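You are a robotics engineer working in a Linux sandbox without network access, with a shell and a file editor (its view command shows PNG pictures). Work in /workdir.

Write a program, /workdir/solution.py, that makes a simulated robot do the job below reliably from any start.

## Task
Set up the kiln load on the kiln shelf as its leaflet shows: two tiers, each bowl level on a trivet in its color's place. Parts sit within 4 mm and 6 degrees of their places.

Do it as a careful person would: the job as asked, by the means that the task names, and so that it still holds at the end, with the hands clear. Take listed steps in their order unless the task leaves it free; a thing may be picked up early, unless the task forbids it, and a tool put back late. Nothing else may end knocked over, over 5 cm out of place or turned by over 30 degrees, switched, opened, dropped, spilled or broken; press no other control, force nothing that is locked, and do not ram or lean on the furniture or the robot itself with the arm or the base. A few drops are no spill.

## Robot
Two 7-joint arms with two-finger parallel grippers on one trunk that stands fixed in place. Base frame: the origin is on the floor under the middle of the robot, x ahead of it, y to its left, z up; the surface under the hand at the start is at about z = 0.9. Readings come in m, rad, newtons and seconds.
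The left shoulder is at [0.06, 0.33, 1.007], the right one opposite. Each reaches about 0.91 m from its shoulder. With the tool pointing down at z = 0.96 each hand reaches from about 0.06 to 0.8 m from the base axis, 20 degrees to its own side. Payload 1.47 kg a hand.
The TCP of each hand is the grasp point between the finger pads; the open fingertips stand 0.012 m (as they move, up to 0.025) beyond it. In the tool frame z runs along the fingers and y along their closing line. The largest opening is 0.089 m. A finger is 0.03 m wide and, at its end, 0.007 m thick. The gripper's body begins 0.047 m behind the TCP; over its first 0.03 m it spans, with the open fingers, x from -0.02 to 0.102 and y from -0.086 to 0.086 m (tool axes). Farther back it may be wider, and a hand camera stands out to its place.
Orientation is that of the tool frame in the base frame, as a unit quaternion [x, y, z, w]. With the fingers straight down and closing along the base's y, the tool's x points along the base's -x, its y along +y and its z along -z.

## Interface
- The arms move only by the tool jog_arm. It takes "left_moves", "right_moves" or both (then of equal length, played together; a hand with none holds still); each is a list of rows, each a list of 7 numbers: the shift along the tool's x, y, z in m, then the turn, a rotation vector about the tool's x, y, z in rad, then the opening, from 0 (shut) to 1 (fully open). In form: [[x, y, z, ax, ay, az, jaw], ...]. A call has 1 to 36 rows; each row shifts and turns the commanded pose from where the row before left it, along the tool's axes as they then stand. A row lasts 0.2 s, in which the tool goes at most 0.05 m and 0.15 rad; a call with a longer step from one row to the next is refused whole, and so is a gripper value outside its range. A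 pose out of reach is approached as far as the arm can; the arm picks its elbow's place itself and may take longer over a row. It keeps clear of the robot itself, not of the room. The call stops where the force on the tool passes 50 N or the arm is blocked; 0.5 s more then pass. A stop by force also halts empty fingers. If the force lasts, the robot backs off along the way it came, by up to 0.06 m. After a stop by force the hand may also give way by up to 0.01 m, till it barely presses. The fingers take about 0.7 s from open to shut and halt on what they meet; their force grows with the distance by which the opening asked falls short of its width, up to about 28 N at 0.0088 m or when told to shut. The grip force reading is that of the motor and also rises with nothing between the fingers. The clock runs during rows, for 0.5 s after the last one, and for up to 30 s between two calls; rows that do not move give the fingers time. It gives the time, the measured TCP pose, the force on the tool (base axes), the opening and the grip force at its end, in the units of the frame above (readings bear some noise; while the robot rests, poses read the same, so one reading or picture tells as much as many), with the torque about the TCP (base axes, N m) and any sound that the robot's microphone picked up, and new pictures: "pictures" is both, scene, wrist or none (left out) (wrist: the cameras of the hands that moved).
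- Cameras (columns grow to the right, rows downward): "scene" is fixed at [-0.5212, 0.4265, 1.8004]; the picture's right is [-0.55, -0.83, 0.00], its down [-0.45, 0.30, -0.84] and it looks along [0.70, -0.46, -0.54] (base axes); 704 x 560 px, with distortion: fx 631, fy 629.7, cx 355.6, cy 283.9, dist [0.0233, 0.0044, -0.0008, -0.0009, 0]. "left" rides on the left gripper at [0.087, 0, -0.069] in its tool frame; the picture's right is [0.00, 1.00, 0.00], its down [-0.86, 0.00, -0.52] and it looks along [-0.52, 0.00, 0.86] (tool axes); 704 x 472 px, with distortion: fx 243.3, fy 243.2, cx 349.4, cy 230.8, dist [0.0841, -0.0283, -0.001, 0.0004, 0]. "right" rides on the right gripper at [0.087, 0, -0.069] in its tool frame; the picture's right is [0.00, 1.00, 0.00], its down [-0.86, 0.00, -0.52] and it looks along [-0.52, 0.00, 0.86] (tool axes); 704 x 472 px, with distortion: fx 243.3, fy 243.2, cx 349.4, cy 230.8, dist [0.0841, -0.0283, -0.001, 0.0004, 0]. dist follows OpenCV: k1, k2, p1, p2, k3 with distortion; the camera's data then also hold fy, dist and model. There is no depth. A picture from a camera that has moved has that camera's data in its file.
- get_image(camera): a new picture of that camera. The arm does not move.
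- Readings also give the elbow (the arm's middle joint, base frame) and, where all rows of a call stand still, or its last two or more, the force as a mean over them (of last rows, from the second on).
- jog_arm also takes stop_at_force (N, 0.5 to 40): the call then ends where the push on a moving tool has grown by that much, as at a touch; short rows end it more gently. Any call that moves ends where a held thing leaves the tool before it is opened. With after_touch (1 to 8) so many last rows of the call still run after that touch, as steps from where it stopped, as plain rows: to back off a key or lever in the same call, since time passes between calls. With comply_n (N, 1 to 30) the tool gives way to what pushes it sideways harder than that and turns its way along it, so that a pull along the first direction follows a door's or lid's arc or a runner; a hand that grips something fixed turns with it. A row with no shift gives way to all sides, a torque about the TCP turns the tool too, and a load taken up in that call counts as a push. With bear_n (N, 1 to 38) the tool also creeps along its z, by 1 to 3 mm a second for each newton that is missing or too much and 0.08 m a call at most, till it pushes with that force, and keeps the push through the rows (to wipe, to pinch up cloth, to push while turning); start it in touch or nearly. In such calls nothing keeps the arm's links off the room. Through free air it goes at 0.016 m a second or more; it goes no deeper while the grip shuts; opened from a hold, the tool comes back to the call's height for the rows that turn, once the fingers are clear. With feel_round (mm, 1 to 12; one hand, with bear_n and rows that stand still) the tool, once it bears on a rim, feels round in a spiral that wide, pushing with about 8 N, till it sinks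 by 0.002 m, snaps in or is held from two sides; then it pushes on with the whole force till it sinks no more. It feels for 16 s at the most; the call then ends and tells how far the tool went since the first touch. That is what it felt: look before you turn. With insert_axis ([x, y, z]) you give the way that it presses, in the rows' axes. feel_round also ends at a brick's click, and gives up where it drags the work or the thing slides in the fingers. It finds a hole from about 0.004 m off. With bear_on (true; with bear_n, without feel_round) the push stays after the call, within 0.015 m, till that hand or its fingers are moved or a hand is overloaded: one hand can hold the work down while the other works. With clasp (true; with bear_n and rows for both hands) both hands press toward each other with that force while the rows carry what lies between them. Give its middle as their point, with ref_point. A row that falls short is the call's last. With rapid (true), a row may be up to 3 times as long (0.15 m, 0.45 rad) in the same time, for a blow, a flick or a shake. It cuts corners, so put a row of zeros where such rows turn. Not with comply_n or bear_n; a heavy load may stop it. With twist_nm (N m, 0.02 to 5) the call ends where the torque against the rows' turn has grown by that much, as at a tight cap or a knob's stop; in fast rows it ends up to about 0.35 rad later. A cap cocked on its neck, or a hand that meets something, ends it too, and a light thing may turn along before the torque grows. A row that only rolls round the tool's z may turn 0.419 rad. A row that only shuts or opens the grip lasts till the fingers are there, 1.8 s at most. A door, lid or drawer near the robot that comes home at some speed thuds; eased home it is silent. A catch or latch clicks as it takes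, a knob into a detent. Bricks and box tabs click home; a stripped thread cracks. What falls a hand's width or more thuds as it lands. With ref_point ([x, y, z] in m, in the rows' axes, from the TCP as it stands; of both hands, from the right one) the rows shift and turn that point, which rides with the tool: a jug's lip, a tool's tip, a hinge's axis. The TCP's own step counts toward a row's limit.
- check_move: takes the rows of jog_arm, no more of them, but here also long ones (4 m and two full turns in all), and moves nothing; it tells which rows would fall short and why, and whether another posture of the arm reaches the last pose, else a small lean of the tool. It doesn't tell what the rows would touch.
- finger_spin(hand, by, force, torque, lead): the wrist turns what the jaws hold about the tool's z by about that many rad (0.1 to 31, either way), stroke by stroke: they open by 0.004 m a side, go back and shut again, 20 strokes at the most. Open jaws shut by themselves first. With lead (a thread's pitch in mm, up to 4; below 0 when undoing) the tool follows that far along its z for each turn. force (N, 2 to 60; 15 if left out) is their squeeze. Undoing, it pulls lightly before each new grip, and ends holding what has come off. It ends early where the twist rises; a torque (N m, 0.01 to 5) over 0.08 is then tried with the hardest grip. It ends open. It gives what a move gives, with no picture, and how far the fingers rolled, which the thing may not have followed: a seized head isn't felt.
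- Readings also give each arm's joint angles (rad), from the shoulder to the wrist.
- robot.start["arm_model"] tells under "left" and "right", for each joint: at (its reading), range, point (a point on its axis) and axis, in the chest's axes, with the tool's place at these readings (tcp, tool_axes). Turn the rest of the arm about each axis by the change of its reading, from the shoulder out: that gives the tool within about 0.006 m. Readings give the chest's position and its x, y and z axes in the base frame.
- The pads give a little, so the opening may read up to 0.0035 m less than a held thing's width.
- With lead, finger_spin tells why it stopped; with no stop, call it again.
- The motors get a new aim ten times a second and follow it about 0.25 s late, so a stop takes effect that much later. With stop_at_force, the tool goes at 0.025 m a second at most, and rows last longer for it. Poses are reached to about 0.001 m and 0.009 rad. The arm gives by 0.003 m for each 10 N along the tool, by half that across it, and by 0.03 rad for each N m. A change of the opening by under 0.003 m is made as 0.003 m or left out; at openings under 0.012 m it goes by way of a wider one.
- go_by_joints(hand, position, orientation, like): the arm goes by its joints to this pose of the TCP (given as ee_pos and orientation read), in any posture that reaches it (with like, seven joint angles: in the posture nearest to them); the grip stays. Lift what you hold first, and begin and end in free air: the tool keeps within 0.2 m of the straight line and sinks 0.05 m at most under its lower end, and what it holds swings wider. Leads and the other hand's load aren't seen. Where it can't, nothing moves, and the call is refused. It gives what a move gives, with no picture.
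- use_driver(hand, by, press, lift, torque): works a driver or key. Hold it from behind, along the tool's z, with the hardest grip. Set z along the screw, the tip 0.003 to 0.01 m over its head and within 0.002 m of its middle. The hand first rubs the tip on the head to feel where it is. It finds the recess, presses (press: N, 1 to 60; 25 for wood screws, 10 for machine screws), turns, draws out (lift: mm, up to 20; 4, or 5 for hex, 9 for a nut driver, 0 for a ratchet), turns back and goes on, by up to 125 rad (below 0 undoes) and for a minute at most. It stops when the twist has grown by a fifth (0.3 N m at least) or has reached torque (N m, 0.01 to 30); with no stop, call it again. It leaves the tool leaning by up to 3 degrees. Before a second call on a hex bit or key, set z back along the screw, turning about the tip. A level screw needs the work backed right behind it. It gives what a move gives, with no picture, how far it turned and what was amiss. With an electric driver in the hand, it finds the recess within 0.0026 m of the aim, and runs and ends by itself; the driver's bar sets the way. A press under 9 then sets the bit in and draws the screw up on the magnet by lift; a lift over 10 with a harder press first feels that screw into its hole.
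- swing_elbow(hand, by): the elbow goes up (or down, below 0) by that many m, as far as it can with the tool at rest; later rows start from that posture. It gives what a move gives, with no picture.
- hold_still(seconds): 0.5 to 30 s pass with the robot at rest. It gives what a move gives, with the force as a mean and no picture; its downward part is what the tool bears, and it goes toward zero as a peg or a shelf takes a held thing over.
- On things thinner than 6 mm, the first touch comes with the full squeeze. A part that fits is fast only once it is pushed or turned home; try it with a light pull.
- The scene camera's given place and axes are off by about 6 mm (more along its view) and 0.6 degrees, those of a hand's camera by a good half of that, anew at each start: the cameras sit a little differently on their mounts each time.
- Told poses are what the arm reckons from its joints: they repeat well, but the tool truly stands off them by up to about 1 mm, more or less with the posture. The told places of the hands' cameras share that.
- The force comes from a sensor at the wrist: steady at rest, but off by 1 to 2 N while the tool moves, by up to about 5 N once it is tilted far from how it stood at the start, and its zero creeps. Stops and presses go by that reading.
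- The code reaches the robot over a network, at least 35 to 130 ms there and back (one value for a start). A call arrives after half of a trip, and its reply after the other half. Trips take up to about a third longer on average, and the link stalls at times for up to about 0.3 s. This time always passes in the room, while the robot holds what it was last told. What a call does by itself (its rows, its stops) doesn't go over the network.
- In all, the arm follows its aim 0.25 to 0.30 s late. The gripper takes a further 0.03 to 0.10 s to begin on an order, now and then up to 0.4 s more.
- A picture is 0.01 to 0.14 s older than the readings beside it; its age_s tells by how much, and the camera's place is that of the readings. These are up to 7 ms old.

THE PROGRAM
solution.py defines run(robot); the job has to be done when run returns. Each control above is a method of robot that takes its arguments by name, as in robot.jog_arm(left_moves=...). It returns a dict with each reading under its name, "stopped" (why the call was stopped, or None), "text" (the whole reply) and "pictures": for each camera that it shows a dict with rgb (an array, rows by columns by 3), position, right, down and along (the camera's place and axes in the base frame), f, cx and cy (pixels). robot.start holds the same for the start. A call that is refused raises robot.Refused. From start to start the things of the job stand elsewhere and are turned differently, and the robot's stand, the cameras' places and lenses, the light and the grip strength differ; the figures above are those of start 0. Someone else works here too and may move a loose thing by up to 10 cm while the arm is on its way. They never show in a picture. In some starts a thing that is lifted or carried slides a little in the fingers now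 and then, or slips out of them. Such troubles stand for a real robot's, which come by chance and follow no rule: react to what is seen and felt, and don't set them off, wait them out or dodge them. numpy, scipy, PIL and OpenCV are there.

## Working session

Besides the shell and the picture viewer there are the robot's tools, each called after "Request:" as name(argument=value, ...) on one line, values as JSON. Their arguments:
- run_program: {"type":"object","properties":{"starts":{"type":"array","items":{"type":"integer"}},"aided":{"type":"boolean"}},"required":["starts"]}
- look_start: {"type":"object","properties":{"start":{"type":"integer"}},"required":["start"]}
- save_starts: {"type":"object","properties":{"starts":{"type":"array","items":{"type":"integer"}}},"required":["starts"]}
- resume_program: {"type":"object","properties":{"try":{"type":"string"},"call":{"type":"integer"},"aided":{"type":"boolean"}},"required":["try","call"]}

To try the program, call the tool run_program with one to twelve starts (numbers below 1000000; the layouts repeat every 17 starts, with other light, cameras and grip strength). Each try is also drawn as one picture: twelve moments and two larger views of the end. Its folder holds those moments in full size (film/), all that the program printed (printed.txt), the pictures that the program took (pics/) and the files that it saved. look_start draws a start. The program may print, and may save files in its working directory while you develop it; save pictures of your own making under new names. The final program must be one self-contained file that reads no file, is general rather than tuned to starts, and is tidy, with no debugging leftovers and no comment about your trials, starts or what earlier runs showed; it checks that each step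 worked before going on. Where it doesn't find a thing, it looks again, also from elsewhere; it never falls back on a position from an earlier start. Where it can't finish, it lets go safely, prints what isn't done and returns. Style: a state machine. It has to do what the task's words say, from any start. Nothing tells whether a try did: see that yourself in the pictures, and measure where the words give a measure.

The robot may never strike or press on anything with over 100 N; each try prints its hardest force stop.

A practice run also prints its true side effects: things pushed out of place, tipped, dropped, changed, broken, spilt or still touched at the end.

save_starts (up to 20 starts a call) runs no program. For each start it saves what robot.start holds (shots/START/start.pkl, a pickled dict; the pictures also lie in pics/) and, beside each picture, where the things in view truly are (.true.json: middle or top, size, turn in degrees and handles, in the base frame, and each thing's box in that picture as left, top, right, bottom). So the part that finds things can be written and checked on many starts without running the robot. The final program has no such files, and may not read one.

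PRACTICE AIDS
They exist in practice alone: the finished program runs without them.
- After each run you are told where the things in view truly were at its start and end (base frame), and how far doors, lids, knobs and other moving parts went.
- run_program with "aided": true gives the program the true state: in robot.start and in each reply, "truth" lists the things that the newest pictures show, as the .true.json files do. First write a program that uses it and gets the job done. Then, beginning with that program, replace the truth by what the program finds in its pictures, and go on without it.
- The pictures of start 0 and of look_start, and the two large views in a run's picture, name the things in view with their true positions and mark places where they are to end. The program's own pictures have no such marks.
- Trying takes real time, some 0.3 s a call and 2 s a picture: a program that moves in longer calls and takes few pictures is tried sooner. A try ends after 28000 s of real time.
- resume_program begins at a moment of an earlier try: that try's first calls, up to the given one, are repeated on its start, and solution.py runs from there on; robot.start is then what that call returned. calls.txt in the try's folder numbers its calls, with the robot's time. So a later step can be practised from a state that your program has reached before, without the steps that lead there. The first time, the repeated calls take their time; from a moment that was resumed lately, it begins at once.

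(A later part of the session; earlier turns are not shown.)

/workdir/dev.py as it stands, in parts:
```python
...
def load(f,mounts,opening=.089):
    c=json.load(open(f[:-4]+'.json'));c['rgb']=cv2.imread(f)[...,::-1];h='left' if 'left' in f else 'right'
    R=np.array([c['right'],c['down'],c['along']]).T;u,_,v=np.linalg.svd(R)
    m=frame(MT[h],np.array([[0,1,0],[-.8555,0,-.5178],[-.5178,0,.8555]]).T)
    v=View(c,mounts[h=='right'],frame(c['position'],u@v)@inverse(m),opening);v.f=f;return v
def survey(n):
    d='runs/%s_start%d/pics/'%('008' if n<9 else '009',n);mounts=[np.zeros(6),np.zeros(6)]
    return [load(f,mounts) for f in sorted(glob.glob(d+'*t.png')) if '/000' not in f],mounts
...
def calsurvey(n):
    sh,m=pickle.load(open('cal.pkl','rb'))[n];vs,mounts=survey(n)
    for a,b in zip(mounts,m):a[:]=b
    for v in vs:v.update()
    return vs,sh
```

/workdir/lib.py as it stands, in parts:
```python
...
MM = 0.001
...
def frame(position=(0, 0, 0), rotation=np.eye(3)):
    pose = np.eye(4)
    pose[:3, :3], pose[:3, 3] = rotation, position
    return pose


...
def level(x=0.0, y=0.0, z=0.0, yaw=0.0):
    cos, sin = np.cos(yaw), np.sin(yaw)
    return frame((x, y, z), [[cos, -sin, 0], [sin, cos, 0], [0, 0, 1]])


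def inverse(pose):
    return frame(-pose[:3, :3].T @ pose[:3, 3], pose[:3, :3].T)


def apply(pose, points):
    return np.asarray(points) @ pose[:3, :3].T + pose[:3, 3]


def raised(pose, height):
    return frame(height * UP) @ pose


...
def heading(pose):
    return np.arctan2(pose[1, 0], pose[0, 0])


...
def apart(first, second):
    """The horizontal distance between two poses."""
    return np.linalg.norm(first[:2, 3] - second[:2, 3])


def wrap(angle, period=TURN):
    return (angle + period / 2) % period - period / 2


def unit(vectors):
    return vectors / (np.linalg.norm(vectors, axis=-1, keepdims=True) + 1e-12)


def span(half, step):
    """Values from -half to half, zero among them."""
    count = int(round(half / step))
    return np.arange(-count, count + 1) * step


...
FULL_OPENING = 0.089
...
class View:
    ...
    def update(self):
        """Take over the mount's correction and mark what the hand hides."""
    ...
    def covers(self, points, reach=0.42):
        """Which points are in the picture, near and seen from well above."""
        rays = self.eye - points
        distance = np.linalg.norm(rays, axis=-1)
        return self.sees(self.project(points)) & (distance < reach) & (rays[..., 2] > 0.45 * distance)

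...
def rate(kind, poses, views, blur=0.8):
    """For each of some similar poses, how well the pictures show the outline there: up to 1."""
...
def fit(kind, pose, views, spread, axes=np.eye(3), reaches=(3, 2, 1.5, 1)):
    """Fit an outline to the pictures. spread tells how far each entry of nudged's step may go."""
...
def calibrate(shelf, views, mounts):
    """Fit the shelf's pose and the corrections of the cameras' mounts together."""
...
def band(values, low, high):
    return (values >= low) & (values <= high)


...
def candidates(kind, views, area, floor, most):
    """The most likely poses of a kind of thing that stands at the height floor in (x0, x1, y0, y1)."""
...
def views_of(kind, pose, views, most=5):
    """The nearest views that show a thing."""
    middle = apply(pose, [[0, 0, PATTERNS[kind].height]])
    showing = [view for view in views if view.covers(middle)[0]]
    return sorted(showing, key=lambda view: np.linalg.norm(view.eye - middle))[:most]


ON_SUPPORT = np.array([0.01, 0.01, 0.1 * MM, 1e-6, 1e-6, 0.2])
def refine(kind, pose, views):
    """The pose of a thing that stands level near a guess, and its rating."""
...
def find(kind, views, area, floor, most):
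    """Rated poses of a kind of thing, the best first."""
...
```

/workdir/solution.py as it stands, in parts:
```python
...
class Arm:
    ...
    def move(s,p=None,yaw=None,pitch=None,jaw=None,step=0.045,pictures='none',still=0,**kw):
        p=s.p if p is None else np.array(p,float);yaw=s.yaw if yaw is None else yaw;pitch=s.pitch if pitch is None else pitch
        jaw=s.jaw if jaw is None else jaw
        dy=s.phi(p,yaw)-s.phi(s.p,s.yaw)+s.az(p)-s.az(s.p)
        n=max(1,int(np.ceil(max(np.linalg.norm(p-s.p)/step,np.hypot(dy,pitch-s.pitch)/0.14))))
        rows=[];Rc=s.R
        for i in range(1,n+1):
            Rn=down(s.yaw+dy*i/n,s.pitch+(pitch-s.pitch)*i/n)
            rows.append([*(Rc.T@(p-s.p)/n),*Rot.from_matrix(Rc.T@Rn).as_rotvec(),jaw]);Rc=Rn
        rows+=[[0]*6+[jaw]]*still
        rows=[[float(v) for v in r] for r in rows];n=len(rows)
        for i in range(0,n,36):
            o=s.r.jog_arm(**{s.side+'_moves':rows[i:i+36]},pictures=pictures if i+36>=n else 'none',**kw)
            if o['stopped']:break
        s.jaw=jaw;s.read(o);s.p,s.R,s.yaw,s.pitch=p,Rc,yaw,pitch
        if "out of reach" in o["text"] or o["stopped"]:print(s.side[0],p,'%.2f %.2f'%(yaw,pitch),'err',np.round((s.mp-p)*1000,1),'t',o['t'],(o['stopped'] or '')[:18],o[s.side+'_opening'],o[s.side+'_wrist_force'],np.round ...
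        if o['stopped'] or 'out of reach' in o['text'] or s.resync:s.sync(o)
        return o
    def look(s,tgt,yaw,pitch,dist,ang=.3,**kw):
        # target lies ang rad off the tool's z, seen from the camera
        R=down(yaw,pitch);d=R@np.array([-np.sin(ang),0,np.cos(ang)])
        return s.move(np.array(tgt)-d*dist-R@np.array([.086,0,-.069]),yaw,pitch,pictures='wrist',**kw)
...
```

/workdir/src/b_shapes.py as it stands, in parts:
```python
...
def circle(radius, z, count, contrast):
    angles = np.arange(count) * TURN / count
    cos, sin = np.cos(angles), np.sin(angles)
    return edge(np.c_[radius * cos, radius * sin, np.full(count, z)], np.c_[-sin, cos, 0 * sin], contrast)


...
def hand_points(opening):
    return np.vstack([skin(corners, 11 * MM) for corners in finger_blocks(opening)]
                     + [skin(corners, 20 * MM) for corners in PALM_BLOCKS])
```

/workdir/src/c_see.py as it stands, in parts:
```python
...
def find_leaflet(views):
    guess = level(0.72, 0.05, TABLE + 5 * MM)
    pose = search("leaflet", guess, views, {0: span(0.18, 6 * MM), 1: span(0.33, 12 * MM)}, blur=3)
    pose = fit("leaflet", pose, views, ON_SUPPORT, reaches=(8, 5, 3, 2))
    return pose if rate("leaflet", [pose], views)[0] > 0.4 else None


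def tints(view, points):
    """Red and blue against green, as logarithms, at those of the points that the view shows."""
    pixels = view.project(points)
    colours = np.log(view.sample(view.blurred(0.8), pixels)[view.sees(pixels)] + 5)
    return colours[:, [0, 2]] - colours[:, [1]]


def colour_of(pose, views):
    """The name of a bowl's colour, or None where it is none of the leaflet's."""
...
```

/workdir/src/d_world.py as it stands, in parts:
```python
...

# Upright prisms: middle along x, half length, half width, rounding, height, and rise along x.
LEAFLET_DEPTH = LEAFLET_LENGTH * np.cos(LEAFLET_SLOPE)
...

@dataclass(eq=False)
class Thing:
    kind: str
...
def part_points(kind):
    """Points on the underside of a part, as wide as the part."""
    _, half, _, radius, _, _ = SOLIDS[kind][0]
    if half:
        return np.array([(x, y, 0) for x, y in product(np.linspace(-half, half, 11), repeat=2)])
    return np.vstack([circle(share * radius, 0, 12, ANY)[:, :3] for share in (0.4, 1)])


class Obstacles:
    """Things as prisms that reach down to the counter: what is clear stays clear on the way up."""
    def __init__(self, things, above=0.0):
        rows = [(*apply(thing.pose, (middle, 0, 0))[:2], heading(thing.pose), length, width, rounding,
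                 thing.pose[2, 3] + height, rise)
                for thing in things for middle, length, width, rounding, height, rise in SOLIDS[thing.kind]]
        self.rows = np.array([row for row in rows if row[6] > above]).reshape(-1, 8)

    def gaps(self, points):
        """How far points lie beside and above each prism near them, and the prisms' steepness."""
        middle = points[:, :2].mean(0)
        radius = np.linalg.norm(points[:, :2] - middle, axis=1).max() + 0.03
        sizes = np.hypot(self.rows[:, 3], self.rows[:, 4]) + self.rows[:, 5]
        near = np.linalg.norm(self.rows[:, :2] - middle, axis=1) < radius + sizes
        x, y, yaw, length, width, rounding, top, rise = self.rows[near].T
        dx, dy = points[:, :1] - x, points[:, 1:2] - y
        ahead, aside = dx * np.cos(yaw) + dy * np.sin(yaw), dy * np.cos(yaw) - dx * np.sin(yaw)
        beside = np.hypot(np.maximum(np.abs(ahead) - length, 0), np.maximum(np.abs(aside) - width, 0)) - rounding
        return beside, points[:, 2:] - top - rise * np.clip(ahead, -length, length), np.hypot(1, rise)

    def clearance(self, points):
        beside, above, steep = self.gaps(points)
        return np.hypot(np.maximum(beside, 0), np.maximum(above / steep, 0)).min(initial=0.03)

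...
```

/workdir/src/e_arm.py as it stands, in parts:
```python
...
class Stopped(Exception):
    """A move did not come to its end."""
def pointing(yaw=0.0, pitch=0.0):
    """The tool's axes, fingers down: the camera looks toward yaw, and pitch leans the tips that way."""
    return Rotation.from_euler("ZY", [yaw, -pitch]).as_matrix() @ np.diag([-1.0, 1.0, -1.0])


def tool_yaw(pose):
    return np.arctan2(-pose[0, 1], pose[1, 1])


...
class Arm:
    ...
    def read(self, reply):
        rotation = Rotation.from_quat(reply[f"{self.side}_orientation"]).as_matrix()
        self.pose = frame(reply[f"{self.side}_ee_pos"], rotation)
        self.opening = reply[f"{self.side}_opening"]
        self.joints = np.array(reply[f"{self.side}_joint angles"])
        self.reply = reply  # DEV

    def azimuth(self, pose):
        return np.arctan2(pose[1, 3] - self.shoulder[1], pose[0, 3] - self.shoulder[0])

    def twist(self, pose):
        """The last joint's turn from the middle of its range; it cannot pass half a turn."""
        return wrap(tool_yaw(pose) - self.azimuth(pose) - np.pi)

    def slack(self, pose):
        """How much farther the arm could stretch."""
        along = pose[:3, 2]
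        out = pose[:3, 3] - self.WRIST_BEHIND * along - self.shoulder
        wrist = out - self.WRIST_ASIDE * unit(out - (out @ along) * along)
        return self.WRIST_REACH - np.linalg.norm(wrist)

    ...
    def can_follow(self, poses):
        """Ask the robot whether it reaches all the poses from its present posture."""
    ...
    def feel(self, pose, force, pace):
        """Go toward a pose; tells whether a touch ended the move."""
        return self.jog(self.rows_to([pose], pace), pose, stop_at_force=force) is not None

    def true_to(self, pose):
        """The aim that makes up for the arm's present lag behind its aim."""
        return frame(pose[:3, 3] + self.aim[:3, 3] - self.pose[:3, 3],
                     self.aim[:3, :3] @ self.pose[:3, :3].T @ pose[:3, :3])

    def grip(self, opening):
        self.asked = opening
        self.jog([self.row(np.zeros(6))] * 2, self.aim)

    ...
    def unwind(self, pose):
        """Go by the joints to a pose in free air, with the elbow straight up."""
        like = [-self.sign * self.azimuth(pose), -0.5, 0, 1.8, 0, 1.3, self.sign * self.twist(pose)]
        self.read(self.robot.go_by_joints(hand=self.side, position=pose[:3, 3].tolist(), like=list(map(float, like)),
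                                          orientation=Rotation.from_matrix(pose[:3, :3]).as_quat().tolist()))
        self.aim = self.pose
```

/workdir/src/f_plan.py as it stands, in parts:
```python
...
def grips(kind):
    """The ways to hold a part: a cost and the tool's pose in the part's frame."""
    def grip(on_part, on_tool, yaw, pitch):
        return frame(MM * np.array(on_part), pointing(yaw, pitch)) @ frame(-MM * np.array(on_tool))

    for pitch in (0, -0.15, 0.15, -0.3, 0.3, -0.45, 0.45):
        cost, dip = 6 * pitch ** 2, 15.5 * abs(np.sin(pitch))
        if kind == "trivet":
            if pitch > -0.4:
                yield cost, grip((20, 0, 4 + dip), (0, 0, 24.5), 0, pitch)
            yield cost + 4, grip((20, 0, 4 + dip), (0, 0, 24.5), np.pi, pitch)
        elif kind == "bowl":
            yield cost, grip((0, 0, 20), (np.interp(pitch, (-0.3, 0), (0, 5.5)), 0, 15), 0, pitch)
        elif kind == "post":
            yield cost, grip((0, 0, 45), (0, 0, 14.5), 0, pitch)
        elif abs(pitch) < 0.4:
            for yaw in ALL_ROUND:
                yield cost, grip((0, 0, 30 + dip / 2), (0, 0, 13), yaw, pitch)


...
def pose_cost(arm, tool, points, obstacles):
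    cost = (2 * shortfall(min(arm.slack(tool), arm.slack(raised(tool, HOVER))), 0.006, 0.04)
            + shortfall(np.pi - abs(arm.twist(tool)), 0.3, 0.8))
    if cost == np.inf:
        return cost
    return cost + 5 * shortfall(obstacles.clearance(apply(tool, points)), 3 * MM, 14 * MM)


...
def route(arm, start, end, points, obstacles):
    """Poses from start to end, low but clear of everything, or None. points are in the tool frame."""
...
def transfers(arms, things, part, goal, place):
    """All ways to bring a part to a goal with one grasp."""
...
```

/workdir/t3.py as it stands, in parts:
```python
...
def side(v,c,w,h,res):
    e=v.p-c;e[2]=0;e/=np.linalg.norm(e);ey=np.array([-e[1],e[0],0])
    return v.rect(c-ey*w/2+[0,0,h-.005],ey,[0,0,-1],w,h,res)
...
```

```bash
cd /workdir/src; cat > g_job.py <<'E'

# ------------------------------------------------------------------------------------------------
# The job
# ------------------------------------------------------------------------------------------------

COUNTER = (0.2, 0.86, -0.82, 0.52)
SURVEY_HEIGHT = 1.12
LEFTWARD, RIGHTWARD = np.pi / 2, -np.pi / 2
# Stops of each hand: x, y, yaw and pitch.
SURVEY_STOPS = {
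    "left": [(0.40, 0.37, LEFTWARD, 0), (0.40, 0.17, LEFTWARD, 0), (0.40, -0.03, LEFTWARD, 0),
             (0.46, 0.05, 3.0, -0.35), (0.53, 0.0, RIGHTWARD, 0), (0.55, 0.18, RIGHTWARD, 0),
             (0.55, 0.37, RIGHTWARD, 0)],
    "right": [(0.54, -0.62, LEFTWARD, 0), (0.58, -0.47, LEFTWARD, 0), (0.59, -0.32, LEFTWARD, 0),
              (0.57, -0.17, LEFTWARD, 0), (0.43, -0.08, 3.3, -0.3), (0.46, -0.05, 0, 0.3),
              (0.38, -0.03, RIGHTWARD, 0), (0.46, -0.20, RIGHTWARD, 0), (0.52, -0.37, RIGHTWARD, 0),
              (0.52, -0.54, RIGHTWARD, 0)]}
IN_HAND = np.array([2 * MM, 0.7 * MM, 2 * MM, 0.01, 0.05, 0.01])
MOST_TRIES = 6


class State(Enum):
    SURVEY = auto()
    CHOOSE = auto()
    APPROACH = auto()
    GRASP = auto()
    CARRY = auto()
    SET_DOWN = auto()
    CHECK = auto()
    SEARCH = auto()
    RECOVER = auto()
    FINISH = auto()
    END = auto()


class Job:
    def __init__(self, robot):
        self.robot = robot
        self.arms = [Arm(robot, "left"), Arm(robot, "right")]
        self.things, self.spots = [], []
        self.tries = dict.fromkeys(PLAN, 0)
        self.task = self.held = self.missing = None

    def run(self):
        state = State.SURVEY
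        while state is not State.END:
            try:
                state = getattr(self, state.name.lower())()
            except (Stopped, self.robot.Refused) as trouble:
                print(f"{state.name.lower()} was stopped: {trouble}")
                state = {State.RECOVER: State.FINISH, State.FINISH: State.END}.get(state, State.RECOVER)

    def note(self, *what):  # DEV
        print('%5.0f' % max(arm.reply['t'] for arm in self.arms), *what)  # DEV

    # -- what is known ---------------------------------------------------------------------------

    def all_of(self, kind):
        return [thing for thing in self.things if thing.kind == kind]

    def the(self, kind):
        return self.all_of(kind)[0]

    def open_places(self):
        filled = [thing.place for thing in self.things]
        return [place for place in PLAN if place not in filled]

    def goal_of(self, place):
        """A place in the base frame. A bowl goes onto its trivet as that stands."""
        goal = self.the(place.base).pose @ place.pose
        if place.kind == "bowl":
            goal[:2, 3] = min(self.all_of("trivet"), key=lambda trivet: apart(trivet.pose, goal)).pose[:2, 3]
        return goal

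    def shift(self, base, pose):
        """Note a new pose of the shelf or the deck; what is placed on it goes along."""
        change = pose @ inverse(base.pose)
        base.pose = pose
        for thing in self.things:
            if thing.place and thing.place.base == base.kind:
                self.shift(thing, change @ thing.pose)
        return change

    def is_free(self, kind, pose, but=None):
        """Whether a thing could stand at a pose without being inside another."""
        others = Obstacles([thing for thing in self.things if thing is not but], above=pose[2, 3] + 6 * MM)
        return others.clearance(apply(pose, 0.4 * part_points(kind))) > 0

    def note_loose(self, views):
        """Add the things on the counter that are not known yet."""
        if not self.all_of("leaflet") and (pose := find_leaflet(views)) is not None:
            self.things.append(Thing("leaflet", pose))
        for kind, count in {"jar": 1, **COUNTS}.items():
            if len(self.all_of(kind)) == count:
                continue
            for rating, pose in find(kind, views, COUNTER, TABLE, 2 * count + 2):
                colour = colour_of(pose, views_of(kind, pose, views)) if kind == "bowl" else None
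                if kind == "bowl" and colour in [thing.colour for thing in self.things]:
                    continue
                if len(self.all_of(kind)) < count and self.is_free(kind, pose):
                    self.things.append(Thing(kind, pose, colour))

    # -- moving and looking ----------------------------------------------------------------------

    def way(self, arm, start, end, opening, part=None, held=None):
        points = hand_points(opening)
        if held is not None:
            points = np.vstack([points, apply(held, part_points(part.kind))])
        obstacles = Obstacles([thing for thing in self.things if held is None or thing is not part])
        return route(arm, start, end, points, obstacles)

    def travel(self, arm, end, opening=None):
        """Go clear of everything to a pose; the other arm makes room first."""
        for other in self.arms:
            if other is not arm and not other.parked:
                self.park(other)
        self.go(arm, end, opening)

    def go(self, arm, end, opening=None):
        carrying = self.held is not None and self.task.arm is arm
        width = round(max(arm.opening, opening or 0), 3)
        poses = self.way(arm, arm.aim, end, width, *((self.task.part, self.held) if carrying else ()))
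        if poses is None:
            raise Stopped("there is no clear way")
        arm.move(poses, opening, pace=0.03 if carrying else 0.045)

    def parking(self, arm, twist):
        spot = level(0.3, 0.52 * arm.sign, 1.14)
        return frame(spot[:3, 3], pointing(arm.azimuth(spot) + np.pi + twist))

    def park(self, arm):
        pose = self.parking(arm, np.clip(arm.twist(arm.aim), -1.5, 1.5))
        self.go(arm, pose)
        if np.abs(arm.joints[[2, 4]]).max() > 0.25:
            arm.unwind(pose)
        arm.parked = True

    def tour(self, offset):
        """Pictures of the whole counter from both hands."""
        views = []
        for arm in self.arms:
            for x, y, yaw, pitch in SURVEY_STOPS[arm.side]:
                pose = frame(np.add((x, y, SURVEY_HEIGHT), offset), pointing(yaw, pitch))
                self.travel(arm, pose, FULL_OPENING)
                views.append(arm.look())
        return views

    def sight(self, kind, guess, view):
        """The rating and pose of a thing that stands level within some millimetres of a guess."""
        reach = 3 * MM if kind == "deck" else 6 * MM
        steps = {0: span(reach, MM), 1: span(reach, MM)}
        if kind == "trivet":
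            steps[5] = span(0.1, 0.05)
        pose = fit(kind, search(kind, guess, [view], steps), [view], ON_SUPPORT, reaches=(4, 2, 1.5, 1))
        return rate(kind, [pose], [view])[0], pose

    def follow_base(self, place, view):
        """Measure the shelf or deck anew; gives how that moves it, or None where it is not there."""
        base = self.the(place.base)
        pose = fit(base.kind, base.pose, [view], (MM, MM, 1e-6, 1e-6, 1e-6, 0.005), reaches=(4, 3, 2, 1.5))
        rating = rate(base.kind, [pose], [view])[0]
        self.note('  base', base.kind, '%.2f' % rating, fmt(inverse(base.pose) @ pose))  # DEV
        return self.shift(base, pose) if rating > 0.6 * LEAST_RATING[base.kind] else None

    # -- states ----------------------------------------------------------------------------------

    def survey(self):
        """Find every thing, and learn from the shelf how the cameras sit."""
        for arm in reversed(self.arms):
            arm.unwind(self.parking(arm, arm.sign * -1.5))
            arm.parked = True
        views = []
        for offset in ((0, 0, 0), (-0.06, 0.06, 0), (-0.03, -0.04, -0.03)):
            views += self.tour(offset)
            if not self.things and not self.note_shelf(views):
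                continue
            self.note_loose(views)
            self.note(len(self.things), 'things', [np.round(arm.camera.mount * 1000, 1).tolist() for arm in self.arms])  # DEV
            if len(self.things) == len(PLAN) + 3:
                break
        self.spots = [thing.pose for thing in self.things if thing.kind in COUNTS]
        return State.CHOOSE if self.things else State.FINISH

    def note_shelf(self, views):
        guesses = candidates("shelf", views, COUNTER, TABLE, 1)
        showing = views_of("shelf", guesses[0], views, most=len(views)) if guesses else []
        if not showing:
            return False
        cameras = [arm.camera for arm in self.arms]
        _, pose = refine("shelf", calibrate(guesses[0], showing, cameras), showing)
        pose = calibrate(pose, showing, cameras)
        if rate("shelf", [pose], showing)[0] < LEAST_RATING["shelf"]:
            return False
        counter = np.array(list(product(np.arange(0.36, 0.8, 0.02), np.arange(-0.7, 0.4, 0.02), [TABLE])))
        for camera in cameras:
            camera.grey = np.median(np.vstack([tints(view, counter[view.covers(counter)]) for view in views
                                               if view.camera is camera and view.covers(counter).any()]), 0)
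        for view in views:
            view.update()
        self.things.append(Thing("shelf", pose))
        return True

    def choose(self):
        """Plan how the first open place is filled."""
        if not self.open_places():
            return State.FINISH
        place = self.open_places()[0]
        self.tries[place] += 1
        if self.tries[place] > MOST_TRIES:
            return State.FINISH
        goal = self.goal_of(place)
        parts = [part for part in self.all_of(place.kind) if part.place is None and part.colour == place.colour]
        parts = [part for part in parts if apart(part.pose, goal) < 0.03] or parts
        self.task = self.first_workable([transfer for part in parts
                                         for transfer in transfers(self.arms, self.things, part, goal, place)])
        if self.task is None:
            print(f"there is no way to bring the {place.name} to its place")
            return State.FINISH
        t = self.task; self.note(place.name, t.arm.side, 'cost %.1f' % t.cost, np.round(t.source[:2, 3], 3), 'pitch %.2f' % np.arcsin((t.grip[:3, 2] @ [np.cos(tool_yaw(t.grip)), np.sin(tool_yaw(t.grip)), 0])), 'rel %.1f' % tool_yaw(t.grip))  # DEV
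        return State.APPROACH

    def first_workable(self, options):
        """The cheapest of the transfers that has clear routes and that the robot can reach."""
        for task in sorted(options, key=lambda option: option.cost)[:40]:
            arm, opening = task.arm, APPROACH[task.part.kind]
            pick, put = task.source @ task.grip, task.goal @ task.grip
            there = self.way(arm, arm.aim, raised(pick, HOVER), opening)
            back = there and self.way(arm, pick, raised(put, HOVER), opening, task.part, inverse(task.grip))
            if not back:
                continue
            if arm.can_follow(there + back + [put]):
                return task
            if not arm.parked:
                self.park(arm)
                return self.first_workable(options)
        return None

    def approach(self):
        """Stop over the part and see whether it is still there."""
        task, part = self.task, self.task.part
        self.travel(task.arm, raised(task.source @ task.grip, HOVER), APPROACH[part.kind])
        view = task.arm.look()
        rating, pose = self.sight(part.kind, task.source, view)
        self.note('  hover %.2f' % rating, fmt(inverse(task.source) @ pose))  # DEV
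        if rating < 0.8 * LEAST_RATING[part.kind] or (part.colour and colour_of(pose, [view]) != part.colour):
            self.missing = part
            return State.SEARCH
        moved = apart(pose, task.source) > 5 * MM
        part.pose = task.source = pose
        return State.CHOOSE if moved else State.GRASP

    def grasp(self):
        """Go down by feel, shut the fingers and note how the part lies between them."""
        task, arm, kind = self.task, self.task.arm, self.task.part.kind
        tool = task.source @ task.grip
        arm.move([arm.true_to(raised(tool, HOVER - 8 * MM))])
        if arm.feel(arm.true_to(tool), force=6, pace=5 * MM):
            raise Stopped("the fingers met something")
        arm.grip(0.0)
        if not band(arm.opening, *WIDTHS[kind]):
            raise Stopped(f"the fingers shut to {arm.opening / MM:.1f} mm")
        view = arm.look()
        pose = fit(kind, task.source, [view], ON_SUPPORT, reaches=(5, 3, 2, 1))
        self.held = inverse(arm.pose) @ pose
        self.note('  shut %.1f' % (arm.opening / MM), '%.2f' % rate(kind, [pose], [view])[0], fmt(task.grip @ self.held), 'free', fmt(inverse(pose) @ fit(kind, pose, [view], IN_HAND, arm.pose[:3, :3])))  # DEV
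        return State.CARRY

    def carry(self):
        """Bring the part over its goal, then measure both the goal and the part in the hand."""
        task, arm, kind = self.task, self.task.arm, self.task.part.kind
        self.travel(arm, raised(task.goal @ inverse(self.held), 0.025))
        view = arm.look()
        if task.place and kind != "deck":
            change = self.follow_base(task.place, view)
            if change is None:
                raise Stopped(f"the {task.place.base} is not where it was")
            task.goal = change @ task.goal
        pose = fit(kind, arm.pose @ self.held, [view], IN_HAND, arm.pose[:3, :3], reaches=(6, 4, 2, 1.5, 1))
        self.note('  held %.1f' % (arm.opening / MM), '%.2f' % rate(kind, [pose], [view])[0], fmt(inverse(arm.pose @ self.held) @ pose))  # DEV
        if kind in ("deck", "trivet"):
            self.held = inverse(arm.pose) @ pose
        return State.SET_DOWN

    def set_down(self):
        """Lower the part till it touches, and let go."""
        task, arm, kind = self.task, self.task.arm, self.task.part.kind
        tool = task.goal @ inverse(self.held)
        gap = {"post": 9 * MM, "deck": 12 * MM, "bowl": 6 * MM, "trivet": 5 * MM}[kind]
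        arm.move([arm.true_to(raised(tool, 0.02))])
        arm.move([arm.true_to(raised(tool, gap))], pace=0.01)
        touched = arm.feel(arm.true_to(raised(tool, -4 * MM)), force=3, pace=0.8 * MM)
        self.note('  touch', touched, fmt(inverse(task.goal) @ arm.pose @ self.held), arm.reply[arm.side + '_wrist_force'])  # DEV
        self.let_go()
        return State.CHECK

    def let_go(self):
        task, arm = self.task, self.task.arm
        pose = arm.pose @ self.held
        task.part.pose, self.held = level(*pose[:2, 3], task.goal[2, 3], heading(pose)), None
        arm.grip(RELEASE[task.part.kind])
        arm.move([raised(arm.aim, HOVER)], pace=0.015)

    def check(self):
        """See whether the part stands in its place."""
        task, part = self.task, self.task.part
        view = task.arm.look()
        if task.place and part.kind != "deck" and (change := self.follow_base(task.place, view)) is not None:
            task.goal = change @ task.goal
        rating, pose = self.sight(part.kind, task.goal, view)
        self.note('  check %.2f' % rating, fmt(inverse(task.goal) @ pose))  # DEV
        if rating < 0.7 * LEAST_RATING[part.kind]:
            self.missing = part
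            return State.SEARCH
        part.pose = pose
        turned = abs(wrap(heading(pose) - heading(task.goal))) if part.kind in PERIODS else 0
        if apart(pose, task.goal) < 2.5 * MM and turned < 0.06:
            part.place = task.place
        return State.CHOOSE

    def views_round(self, arm, centre):
        """Pictures of a spot from several sides."""
        for turn, distance in ((0, 0.02), (1.6, 0.02), (-1.6, 0.02), (3.1, 0.02)):
            yaw = tool_yaw(arm.aim) + turn
            toward = unit(np.r_[arm.shoulder[:2] - centre[:2], 0])
            for inward in (0, 0.05, 0.1, 0.15, 0.2):
                pose = frame(np.r_[centre[:2], 1.07] + inward * toward, pointing(yaw))
                if pose_cost(arm, pose, hand_points(FULL_OPENING), Obstacles(self.things)) < 3:
                    self.travel(arm, pose, FULL_OPENING)
                    yield arm.look()
                    break

    def search(self):
        """Look for a part that is not where it was thought to be."""
        part, arm = self.missing, self.task.arm
        x, y = part.pose[:2, 3]
        views = list(self.views_round(arm, part.pose[:3, 3]))
        for area in ((x - 0.2, x + 0.2, y - 0.2, y + 0.2), COUNTER):
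            if area is COUNTER:
                views = self.tour((0, 0, 0))
            for rating, pose in find(part.kind, views, area, TABLE, 8):
                if self.is_free(part.kind, pose, but=part) and (
                        not part.colour or colour_of(pose, views_of(part.kind, pose, views)) == part.colour):
                    self.note('  found %.2f' % rating, np.round(pose[:3, 3], 3), 'from', np.round(part.pose[:3, 3], 3))  # DEV
                    part.pose = pose
                    return State.CHOOSE
        print(f"the {part.kind} is not to be found")
        return State.FINISH

    def recover(self):
        """After a stopped move: get the hand clear, and look for the part."""
        if self.task is None:
            return State.FINISH
        arm, part = self.task.arm, self.task.part
        self.note('  recover', arm.reply['text'][:700])  # DEV
        arm.look()  # DEV
        if self.held is not None:
            if band(arm.opening, *WIDTHS[part.kind]):
                return State.FINISH
            pose = arm.pose @ self.held
            part.pose, self.held = level(*pose[:2, 3], TABLE), None
        arm.grip(APPROACH[part.kind])
        arm.move([raised(arm.aim, HOVER)], pace=0.015)
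        self.missing = part
        return State.SEARCH

    def finish(self):
        """Get the hands clear and tell what is left."""
        for arm in self.arms:
            if not arm.parked:
                self.park(arm)
        left = [place.name for place in self.open_places()]
        print("Not done: " + ", ".join(left) if left else "The kiln load is set up.")
        return State.END


def fmt(T):  # DEV
    return '[%.1f %.1f %.1f|%.1f %.1f %.1f]' % (*(T[:3, 3] / MM), *np.degrees(Rotation.from_matrix(T[:3, :3]).as_rotvec()))  # DEV


def run(robot):
    Job(robot).run()
E
cd ..; cat > build.sh <<'E'
#!/bin/bash
cd /workdir; cat src/[a-z]_*.py > lib.py
if [ "$1" = final ]; then grep -v '# DEV$' lib.py | cat -s > /tmp/s.py; python tidy.py /tmp/s.py solution.py; elif [ "$1" = dev ]; then cp lib.py solution.py; fi
E
./build.sh dev; sed -i 's/v=View(c,mounts\[h==.right.\]/v=View(c,mounts[h=="right"]/; s/mounts=\[np.zeros(6),np.zeros(6)\]/mounts=[Camera(),Camera()]/; s/for a,b in zip(mounts,m):a\[:\]=b/for a,b in zip(mounts,m):a.mount=b.copy()/' dev.py
cat > fake.py <<'E'
from dev import *
class Fake:
    class Refused(Exception):pass
    def __init__(s,n):s.start=pickle.load(open('shots/%d/start.pkl'%n,'rb'))
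    def check_move(s,**k):return {'text':'ok'}
def world(n):
    vs,_=survey(n);job=Job(Fake(n))
    for v in vs:v.camera=job.arms['right' in v.f].camera;v.update()
    assert job.note_shelf(vs);job.note_loose(vs);return job
if __name__=='__main__':
  W={}
  for n in range(17):
    t=time.time();job=world(n);W[n]=job.things;print(n,len(job.things),'%.1f'%(time.time()-t))
  pickle.dump(W,open('worlds.pkl','wb'))
E
python fake.py
```

```text
0 22 6.6
1 22 6.4
2 22 6.4
3 22 6.5
4 22 6.5
5 22 6.2
6 22 6.3
7 22 6.7
8 22 6.6
9 22 6.6
10 22 6.5
11 22 6.3
12 22 6.2
13 21 6.2
14 22 6.2
15 21 6.4
16 22 6.3
```

```bash
cd /workdir; cat > t11.py <<'E'
from fake import *
from collections import Counter
W=pickle.load(open('worlds.pkl','rb'))
for n in map(int,sys.argv[1:]) if sys.argv[1:] else range(17):
    job=Job(Fake(n));job.things=W[n];t0=time.time();job.note=lambda *a:None
    if len(job.things)<22:print(n,Counter(t.kind for t in job.things))
    for a in job.arms:a.aim=job.parking(a,0);a.parked=True
    job.spots=[t.pose for t in job.things if t.kind in COUNTS]
    out=[]
    while job.open_places():
        pl=job.open_places()[0]
        s=job.choose()
        if s is not State.APPROACH:
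            out.append('FAIL '+pl.name)
            c=[p for p in job.all_of(pl.kind) if p.place is None and p.colour==pl.colour]
            if not c:break
            c[0].pose=job.goal_of(pl);c[0].place=pl;continue
        t=job.task;t.part.pose=t.goal;t.part.place=t.place
        pit=np.arcsin((t.grip[:3, 2] @ [np.cos(tool_yaw(t.grip)), np.sin(tool_yaw(t.grip)), 0]))
        out.append('%s%s%.1f%s%s'%(pl.kind[0],t.arm.side[0].upper(),t.cost,'(%.2f)'%pit if abs(pit)>.01 else '','r' if pl.kind=='trivet' and abs(tool_yaw(t.grip))>1 else ''))
        for a in job.arms:
            a.parked=a is not t.arm;a.aim=job.parking(a,0) if a.parked else raised(t.goal@t.grip,HOVER)
    print(n,' '.join(out),'%.0fs'%(time.time()-t0))
E
python t11.py
```

```text
Traceback (most recent call last):
  File "/workdir/t11.py", line 12, in <module>
    s=job.choose()
  File "/workdir/lib.py", line 1183, in choose
    self.task = self.first_workable([transfer for part in parts
                ~~~~~~~~~~~~~~~~~~~^^^^^^^^^^^^^^^^^^^^^^^^^^^^
  File "/workdir/lib.py", line 1196, in first_workable
    there = self.way(arm, arm.aim, raised(pick, HOVER), opening)
  File "/workdir/lib.py", line 1079, in way
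    return route(arm, start, end, points, obstacles)
  File "/workdir/lib.py", line 928, in route
    if all(arm.slack(pose) > 0.003 and abs(arm.twist(pose)) < np.pi - 0.2 for pose in poses[1:] + [poses[0]] * (heights[0] > start[2, 3] + MM)):
                                                                                                  ~~~~~~~~~~~^~~~~~~~~~~~~~~~~~~~~~~~~~~~~~~~~
TypeError: can't multiply sequence by non-int of type 'numpy.bool'
```

```bash
cd /workdir; wc -l src/*; python - <<'E'
s=open('src/f_plan.py').read()
s=s.replace("""            if all(arm.slack(pose) > 0.003 and abs(arm.twist(pose)) < np.pi - 0.2 for pose in poses[1:] + [poses[0]] * (heights[0] > start[2, 3] + MM)):
""","""            if all(arm.slack(pose) > min(0.003, arm.slack(start) - MM) for pose in poses):
""")
open('src/f_plan.py','w').write(s)
E
./build.sh dev; python t11.py
```

```text
   85 src/a_head.py
  173 src/b_shapes.py
  349 src/c_see.py
   97 src/d_world.py
  141 src/e_arm.py
  124 src/f_plan.py
  381 src/g_job.py
 1350 total
0 tL0.3 tL0.1 tL0.0 tL0.1 bR3.1(0.30) bR2.9(0.30) bR2.0(0.30) bR2.0(0.30) pR0.1 pR0.1 pR0.2(-0.15) pL0.4 dR0.3 tR0.3(-0.15) tL0.4 tL0.3(-0.15) bR0.8 bR0.2 bR0.1 5s
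1 tR0.4 tR0.2 tL0.4 tL1.5(0.30) bR3.1(0.45) bR3.1(0.30) bR2.1(0.15) bR2.7(0.30) pR0.1 pR0.0 pR0.0 pR0.2(-0.15) dR0.0 tL0.8(-0.15) tL0.3(-0.15) tL0.6(-0.30) bR2.7(0.45) bR0.2 bR0.3(-0.15) 4s
2 tR0.4 tR0.1 tR0.1 tR0.1 bR2.8(0.30) bR2.9(0.45) bR2.1(0.30) bR2.1(0.30) pR0.1 pR0.0 pR0.2(-0.15) pR0.5(0.15) dR0.1 tR0.2(0.15) tL0.7 tL0.9(-0.30) bR1.4(0.15) bR0.2 bR0.1 4s
3 tL0.3 tR0.4 tR0.1 tR0.2 bR2.8(0.45) bR2.7(0.45) bR2.1(0.30) bR2.1(0.30) pR0.1 pR0.0 pR0.0 pR0.2(-0.15) dR0.1 tR0.2 tR0.4 tR0.7(0.30) bR1.1 bR0.2 bR0.1 5s
4 tL0.3 tL0.1 tL0.1 tL0.1 bR3.0(0.45) bR2.8(0.45) bR2.1(0.30) bR2.0(0.30) pR0.0 pR0.1 pR0.0 pR0.1 dR0.1 tR0.3(0.15) tL3.7(0.45) tL4.6(0.45) bR0.8 bR0.2 bR0.1 5s
5 tL0.3 tL0.3 tL0.1 tL1.3(0.45) bR3.2(0.45) bR2.8(0.45) bR2.1(0.30) bR2.0(0.30) pR0.1 pR0.0 pR0.0 pR0.2(-0.15) dR0.0 tL0.5 tL3.6(0.45) tL0.4 bR1.1(-0.15) bR0.2 bR0.3(-0.15) 4s
6 tR0.3 tR0.1 tR0.1 tR0.3(0.15) bR2.7(0.45) bR2.7(0.45) bR2.0(0.30) bR2.0(0.30) pR0.0 pR0.1 pR0.0 pR0.1 dR0.1 tR0.1 tR0.2 tR3.6(-0.30) bR0.1 bR0.1 bR0.1 5s
7 tR0.3 tR0.1 tR0.1 tR0.1 bR2.8(0.45) bR2.9(0.45) bR2.2(0.30) bR2.1(0.30) pR0.1 pR0.0 pR0.2(-0.15) pR0.7(0.30) dR0.1 tR0.2 tL0.8 tR2.2(0.45) bR5.3(-0.30) bR0.1 bR0.7(-0.30) 3s
8 tR0.3 tR0.1 tR0.2 tL0.5 bR3.1(0.30) bR2.8(0.30) bR2.1(0.30) bR2.1(0.30) pR0.0 pR0.1 pR0.2(-0.15) pR0.2(-0.15) dR0.1 tR0.2 tL0.5 tL1.3(0.45) bR0.5 bR0.2 bR0.1 5s
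9 tL0.3 tL0.2(0.15) tL0.2 tL0.2 bR3.0(0.45) bR2.8(0.45) bR2.1(0.30) bR2.1(0.30) pR0.1 pR0.1 pR0.1 pR0.1 dR0.1 tR0.1 tL0.7 tL1.0(-0.30) bR1.2(0.15) bR0.2 bR0.1 5s
10 tR0.4 tR0.1 tR0.2(-0.15) tL0.7(0.15) bR3.2(0.45) bR2.9(0.45) bR2.3(0.30) bR2.0(0.30) pR0.0 pR0.1 pL0.5(-0.15) pL0.6(-0.30) dR0.5 tR0.1 tL1.1(-0.30) tL1.3(0.45) bR0.4 bR5.3(-0.30) bR0.1 4s
11 tL0.3 tR0.5 tR0.2 tR0.3(-0.15) bR2.9(0.45) bR2.9(0.45) bR2.2(0.30) bR2.1(0.30) pR0.1 pR0.0 pR0.0 pR0.1 dR0.1 tR0.2(-0.15) tL1.7(0.45) tL1.5(0.45) bR5.6(-0.30) bR0.3(-0.15) bR0.7(-0.30) 4s
12 tR0.3 tR0.0 tR0.2 tR0.3(-0.15) bR2.8(0.30) bR3.1(0.45) bR2.1(0.30) bR3.5(0.30) pR0.1 pR0.2(-0.15) pL0.4(-0.15) pL0.6(-0.30) dR0.4 tR0.4 tL0.4 tR0.7 bR0.9 bR0.2 bR0.3(-0.15) 3s
13 Counter({'bowl': 7, 'trivet': 6, 'post': 4, 'shelf': 1, 'leaflet': 1, 'jar': 1, 'deck': 1})
there is no way to bring the trivet for the white bowl to its place
13 tL0.4 tL0.2 tL0.2 tL0.4(-0.15) bR3.1(0.45) bR2.7(0.45) bR2.0(0.30) bR2.1(0.30) pR0.0 pR0.1 pR0.1 pL0.3 dR0.5 tR0.7 tR0.9(-0.30) FAIL trivet for the white bowl 4s
14 tR0.3 tR0.0 tR0.1 tL0.4 bR3.1(0.45) bR2.7(0.45) bR2.1(0.30) bR2.1(0.30) pR0.1 pR0.0 pR0.0 pR0.1 dR0.1 tL0.9(-0.30) tL1.4(0.45) tL4.2(0.45) bR0.7 bR0.2 bR0.1 5s
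15 Counter({'bowl': 7, 'trivet': 6, 'post': 4, 'shelf': 1, 'leaflet': 1, 'jar': 1, 'deck': 1})
there is no way to bring the trivet for the white bowl to its place
15 tL0.4 tL0.0 tL0.2 tL0.1 bR3.1(0.45) bR2.7(0.45) bR2.1(0.30) bR2.0(0.30) pR0.1 pR0.0 pR0.2(-0.15) pR0.5(0.15) dR0.3 tR0.2 tR0.3(-0.15) FAIL trivet for the white bowl 4s
16 tL0.4 tL0.1(-0.15) tL0.2 tR1.0(-0.15) bR2.7(0.45) bR2.8(0.45) bR2.1(0.30) bR4.3(0.45) pR0.2(0.15) pL0.5(0.15) pL0.3(-0.15) pL0.5(-0.15) dR0.4 tL0.5 tL0.3(-0.15) tL1.4(0.45) bR0.4 bR0.1 bR0.8(-0.30) 3s
```

```bash
cd /workdir; python - <<'E'
s=open('src/d_world.py').read()
i=s.index('# Upright prisms');j=s.index('@dataclass(eq=False)\nclass Thing')
s=s[:i]+'''
def prism(height, length=0.0, width=0.0, radius=0.0, middle=0.0, yaw=0.0, rise=0.0):
    """An upright rounded box: half length and width, and how steeply its top rises along its length."""
    return level(yaw=yaw) @ level(x=middle, z=height), length, width, radius, rise


LEAFLET_HALF_DEPTH = LEAFLET_LENGTH * np.cos(LEAFLET_SLOPE) / 2
SOLIDS = {
    "shelf": [prism(SHELF_HEIGHT, SHELF_HALF, SHELF_HALF)],
    "deck": [prism(DECK_PLATE + 2.5 * MM, DECK_HALF, DECK_HALF), prism(KNOB_TOP, radius=KNOB_RADIUS)],
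    "trivet": [prism(TRIVET_HEIGHT, 12 * MM, radius=MM, middle=12 * MM, yaw=k * THIRD) for k in range(3)],
    "bowl": [prism(BOWL_HEIGHT, radius=BOWL_RADIUS)],
    "post": [prism(POST_HEIGHT, radius=POST_RADIUS)],
    "jar": [prism(JAR_HEIGHT + MM, radius=JAR_RADIUS + MM)],
    "leaflet": [prism(LEAFLET_HALF_DEPTH * np.tan(LEAFLET_SLOPE) + 3 * MM, LEAFLET_HALF_DEPTH, LEAFLET_WIDTH / 2,
                      3 * MM, LEAFLET_HALF_DEPTH, rise=np.tan(LEAFLET_SLOPE))]}
RADII = {"trivet": TRIVET_RADIUS, "bowl": BOWL_RADIUS, "post": POST_RADIUS, "jar": JAR_RADIUS}


'''+s[j:]
s=s.replace('''    _, half, _, radius, _, _ = SOLIDS[kind][0]
    if half:
        return np.array([(x, y, 0) for x, y in product(np.linspace(-half, half, 11), repeat=2)])
    return np.vstack([circle(share * radius, 0, 12, ANY)[:, :3] for share in (0.4, 1)])
''','''    if kind in RADII:
        return np.vstack([circle(share * RADII[kind], 0, 12, ANY)[:, :3] for share in (0.1, 0.5, 1)])
    return np.array([(x, y, 0) for x, y in product(np.linspace(-DECK_HALF, DECK_HALF, 11), repeat=2)])
''')
s=s.replace('''        rows = [(*apply(thing.pose, (middle, 0, 0))[:2], heading(thing.pose), length, width, rounding,
                 thing.pose[2, 3] + height, rise)
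                for thing in things for middle, length, width, rounding, height, rise in SOLIDS[thing.kind]]
        self.rows = np.array([row for row in rows if row[6] > above]).reshape(-1, 8)
''','''        prisms = [(thing.pose @ top, sizes) for thing in things for top, *sizes in SOLIDS[thing.kind]]
        self.rows = np.reshape([(*top[:3, 3], heading(top), *sizes) for top, sizes in prisms if top[2, 3] > above],
                               (-1, 8))
''')
s=s.replace('''        sizes = np.hypot(self.rows[:, 3], self.rows[:, 4]) + self.rows[:, 5]''','''        sizes = np.hypot(self.rows[:, 4], self.rows[:, 5]) + self.rows[:, 6]''')
s=s.replace("x, y, yaw, length, width, rounding, top, rise = self.rows[near].T","x, y, top, yaw, length, width, rounding, rise = self.rows[near].T")
open('src/d_world.py','w').write(s)
s=open('src/f_plan.py').read()
s=s.replace("3 * MM, 14 * MM)","3 * MM, 11 * MM)").replace("6 * pitch ** 2","10 * pitch ** 2")
open('src/f_plan.py','w').write(s)
E
./build.sh dev; python t11.py 0 1 4 7 10 11 12 16
```

```text
0 tL0.3 tL0.1 tL0.1 tL0.1 bR1.1 bR1.3 bR0.4 bR0.3 pR0.0 pR0.1 pL0.3 pL0.1 dR0.3 tR0.1 tR0.4 tL0.5 bR0.8 bR0.2 bR0.1 7s
1 tR0.4 tR0.2 tL0.4 tL0.9 bR1.3 bR1.9(0.30) bR0.2 bR2.3(0.30) pR0.1 pR0.0 pR0.0 pR0.2 dR0.1 tL0.8(-0.15) tL0.9(-0.15) tL1.0(0.30) bR3.5(0.45) bR0.2 bR0.3(-0.15) 5s
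4 tL0.3 tL0.1 tL0.1 tL0.1 bR1.1 bR1.2 bR0.4 bR0.2 pR0.0 pR0.1 pR0.0 pR0.0 dR0.1 tR0.2 tL3.8(0.45) tL4.8(0.45) bR0.8 bR0.2 bR0.1 7s
7 tR0.3 tR0.1 tR0.1 tR0.1 bR1.5 bR2.0(0.30) bR1.8(0.30) bR0.6(0.15) pR0.0 pR0.0 pR0.3(-0.15) pR1.1(0.30) dR0.1 tR0.1 tL0.8 tR2.6(0.45) bR5.5(-0.30) bR0.1 bR1.0(-0.15) 4s
10 tR0.4 tR0.1 tR0.3(-0.15) tL0.7(0.15) bR0.8 bR1.1(-0.15) bR1.0(-0.15) bR0.4 pR0.0 pR0.1 pL0.6(-0.15) pL0.8(-0.15) dR0.5 tR0.0 tL1.2(-0.30) tL2.1(0.45) bR0.4 bR5.6(-0.30) bR0.1 5s
11 tL0.3 tR0.5 tR0.2 tR0.2 bR1.5(-0.15) bR1.8(0.30) bR0.3 bR0.3 pR0.0 pR0.0 pR0.0 pR0.0 dR0.1 tR0.2 tL2.1(0.30) tL2.4(0.45) bR5.9(-0.30) bR0.4(-0.15) bR1.0(-0.30) 5s
12 tR0.3 tR0.0 tR0.1 tR0.1 bR1.2 bR2.0(0.30) bR0.3 bR2.8(-0.30) pR0.1 pR0.3 pL0.5(-0.15) pL1.0(-0.30) dR0.4 tR0.2 tR0.3 tL0.6(-0.15) bR1.3 bR0.2 bR0.3(-0.15) 5s
16 tL0.4 tL0.1 tL0.2 tL0.3 bR1.0(-0.15) bR1.8(-0.30) bR0.4 bR2.5(-0.30) pR0.3(0.15) pL0.4 pL0.3(-0.15) pL0.6(-0.15) dR0.4 tR0.2 tL0.6(-0.15) tL2.1(0.45) bR0.4 bR0.1 bR1.1(-0.30) 4s
```

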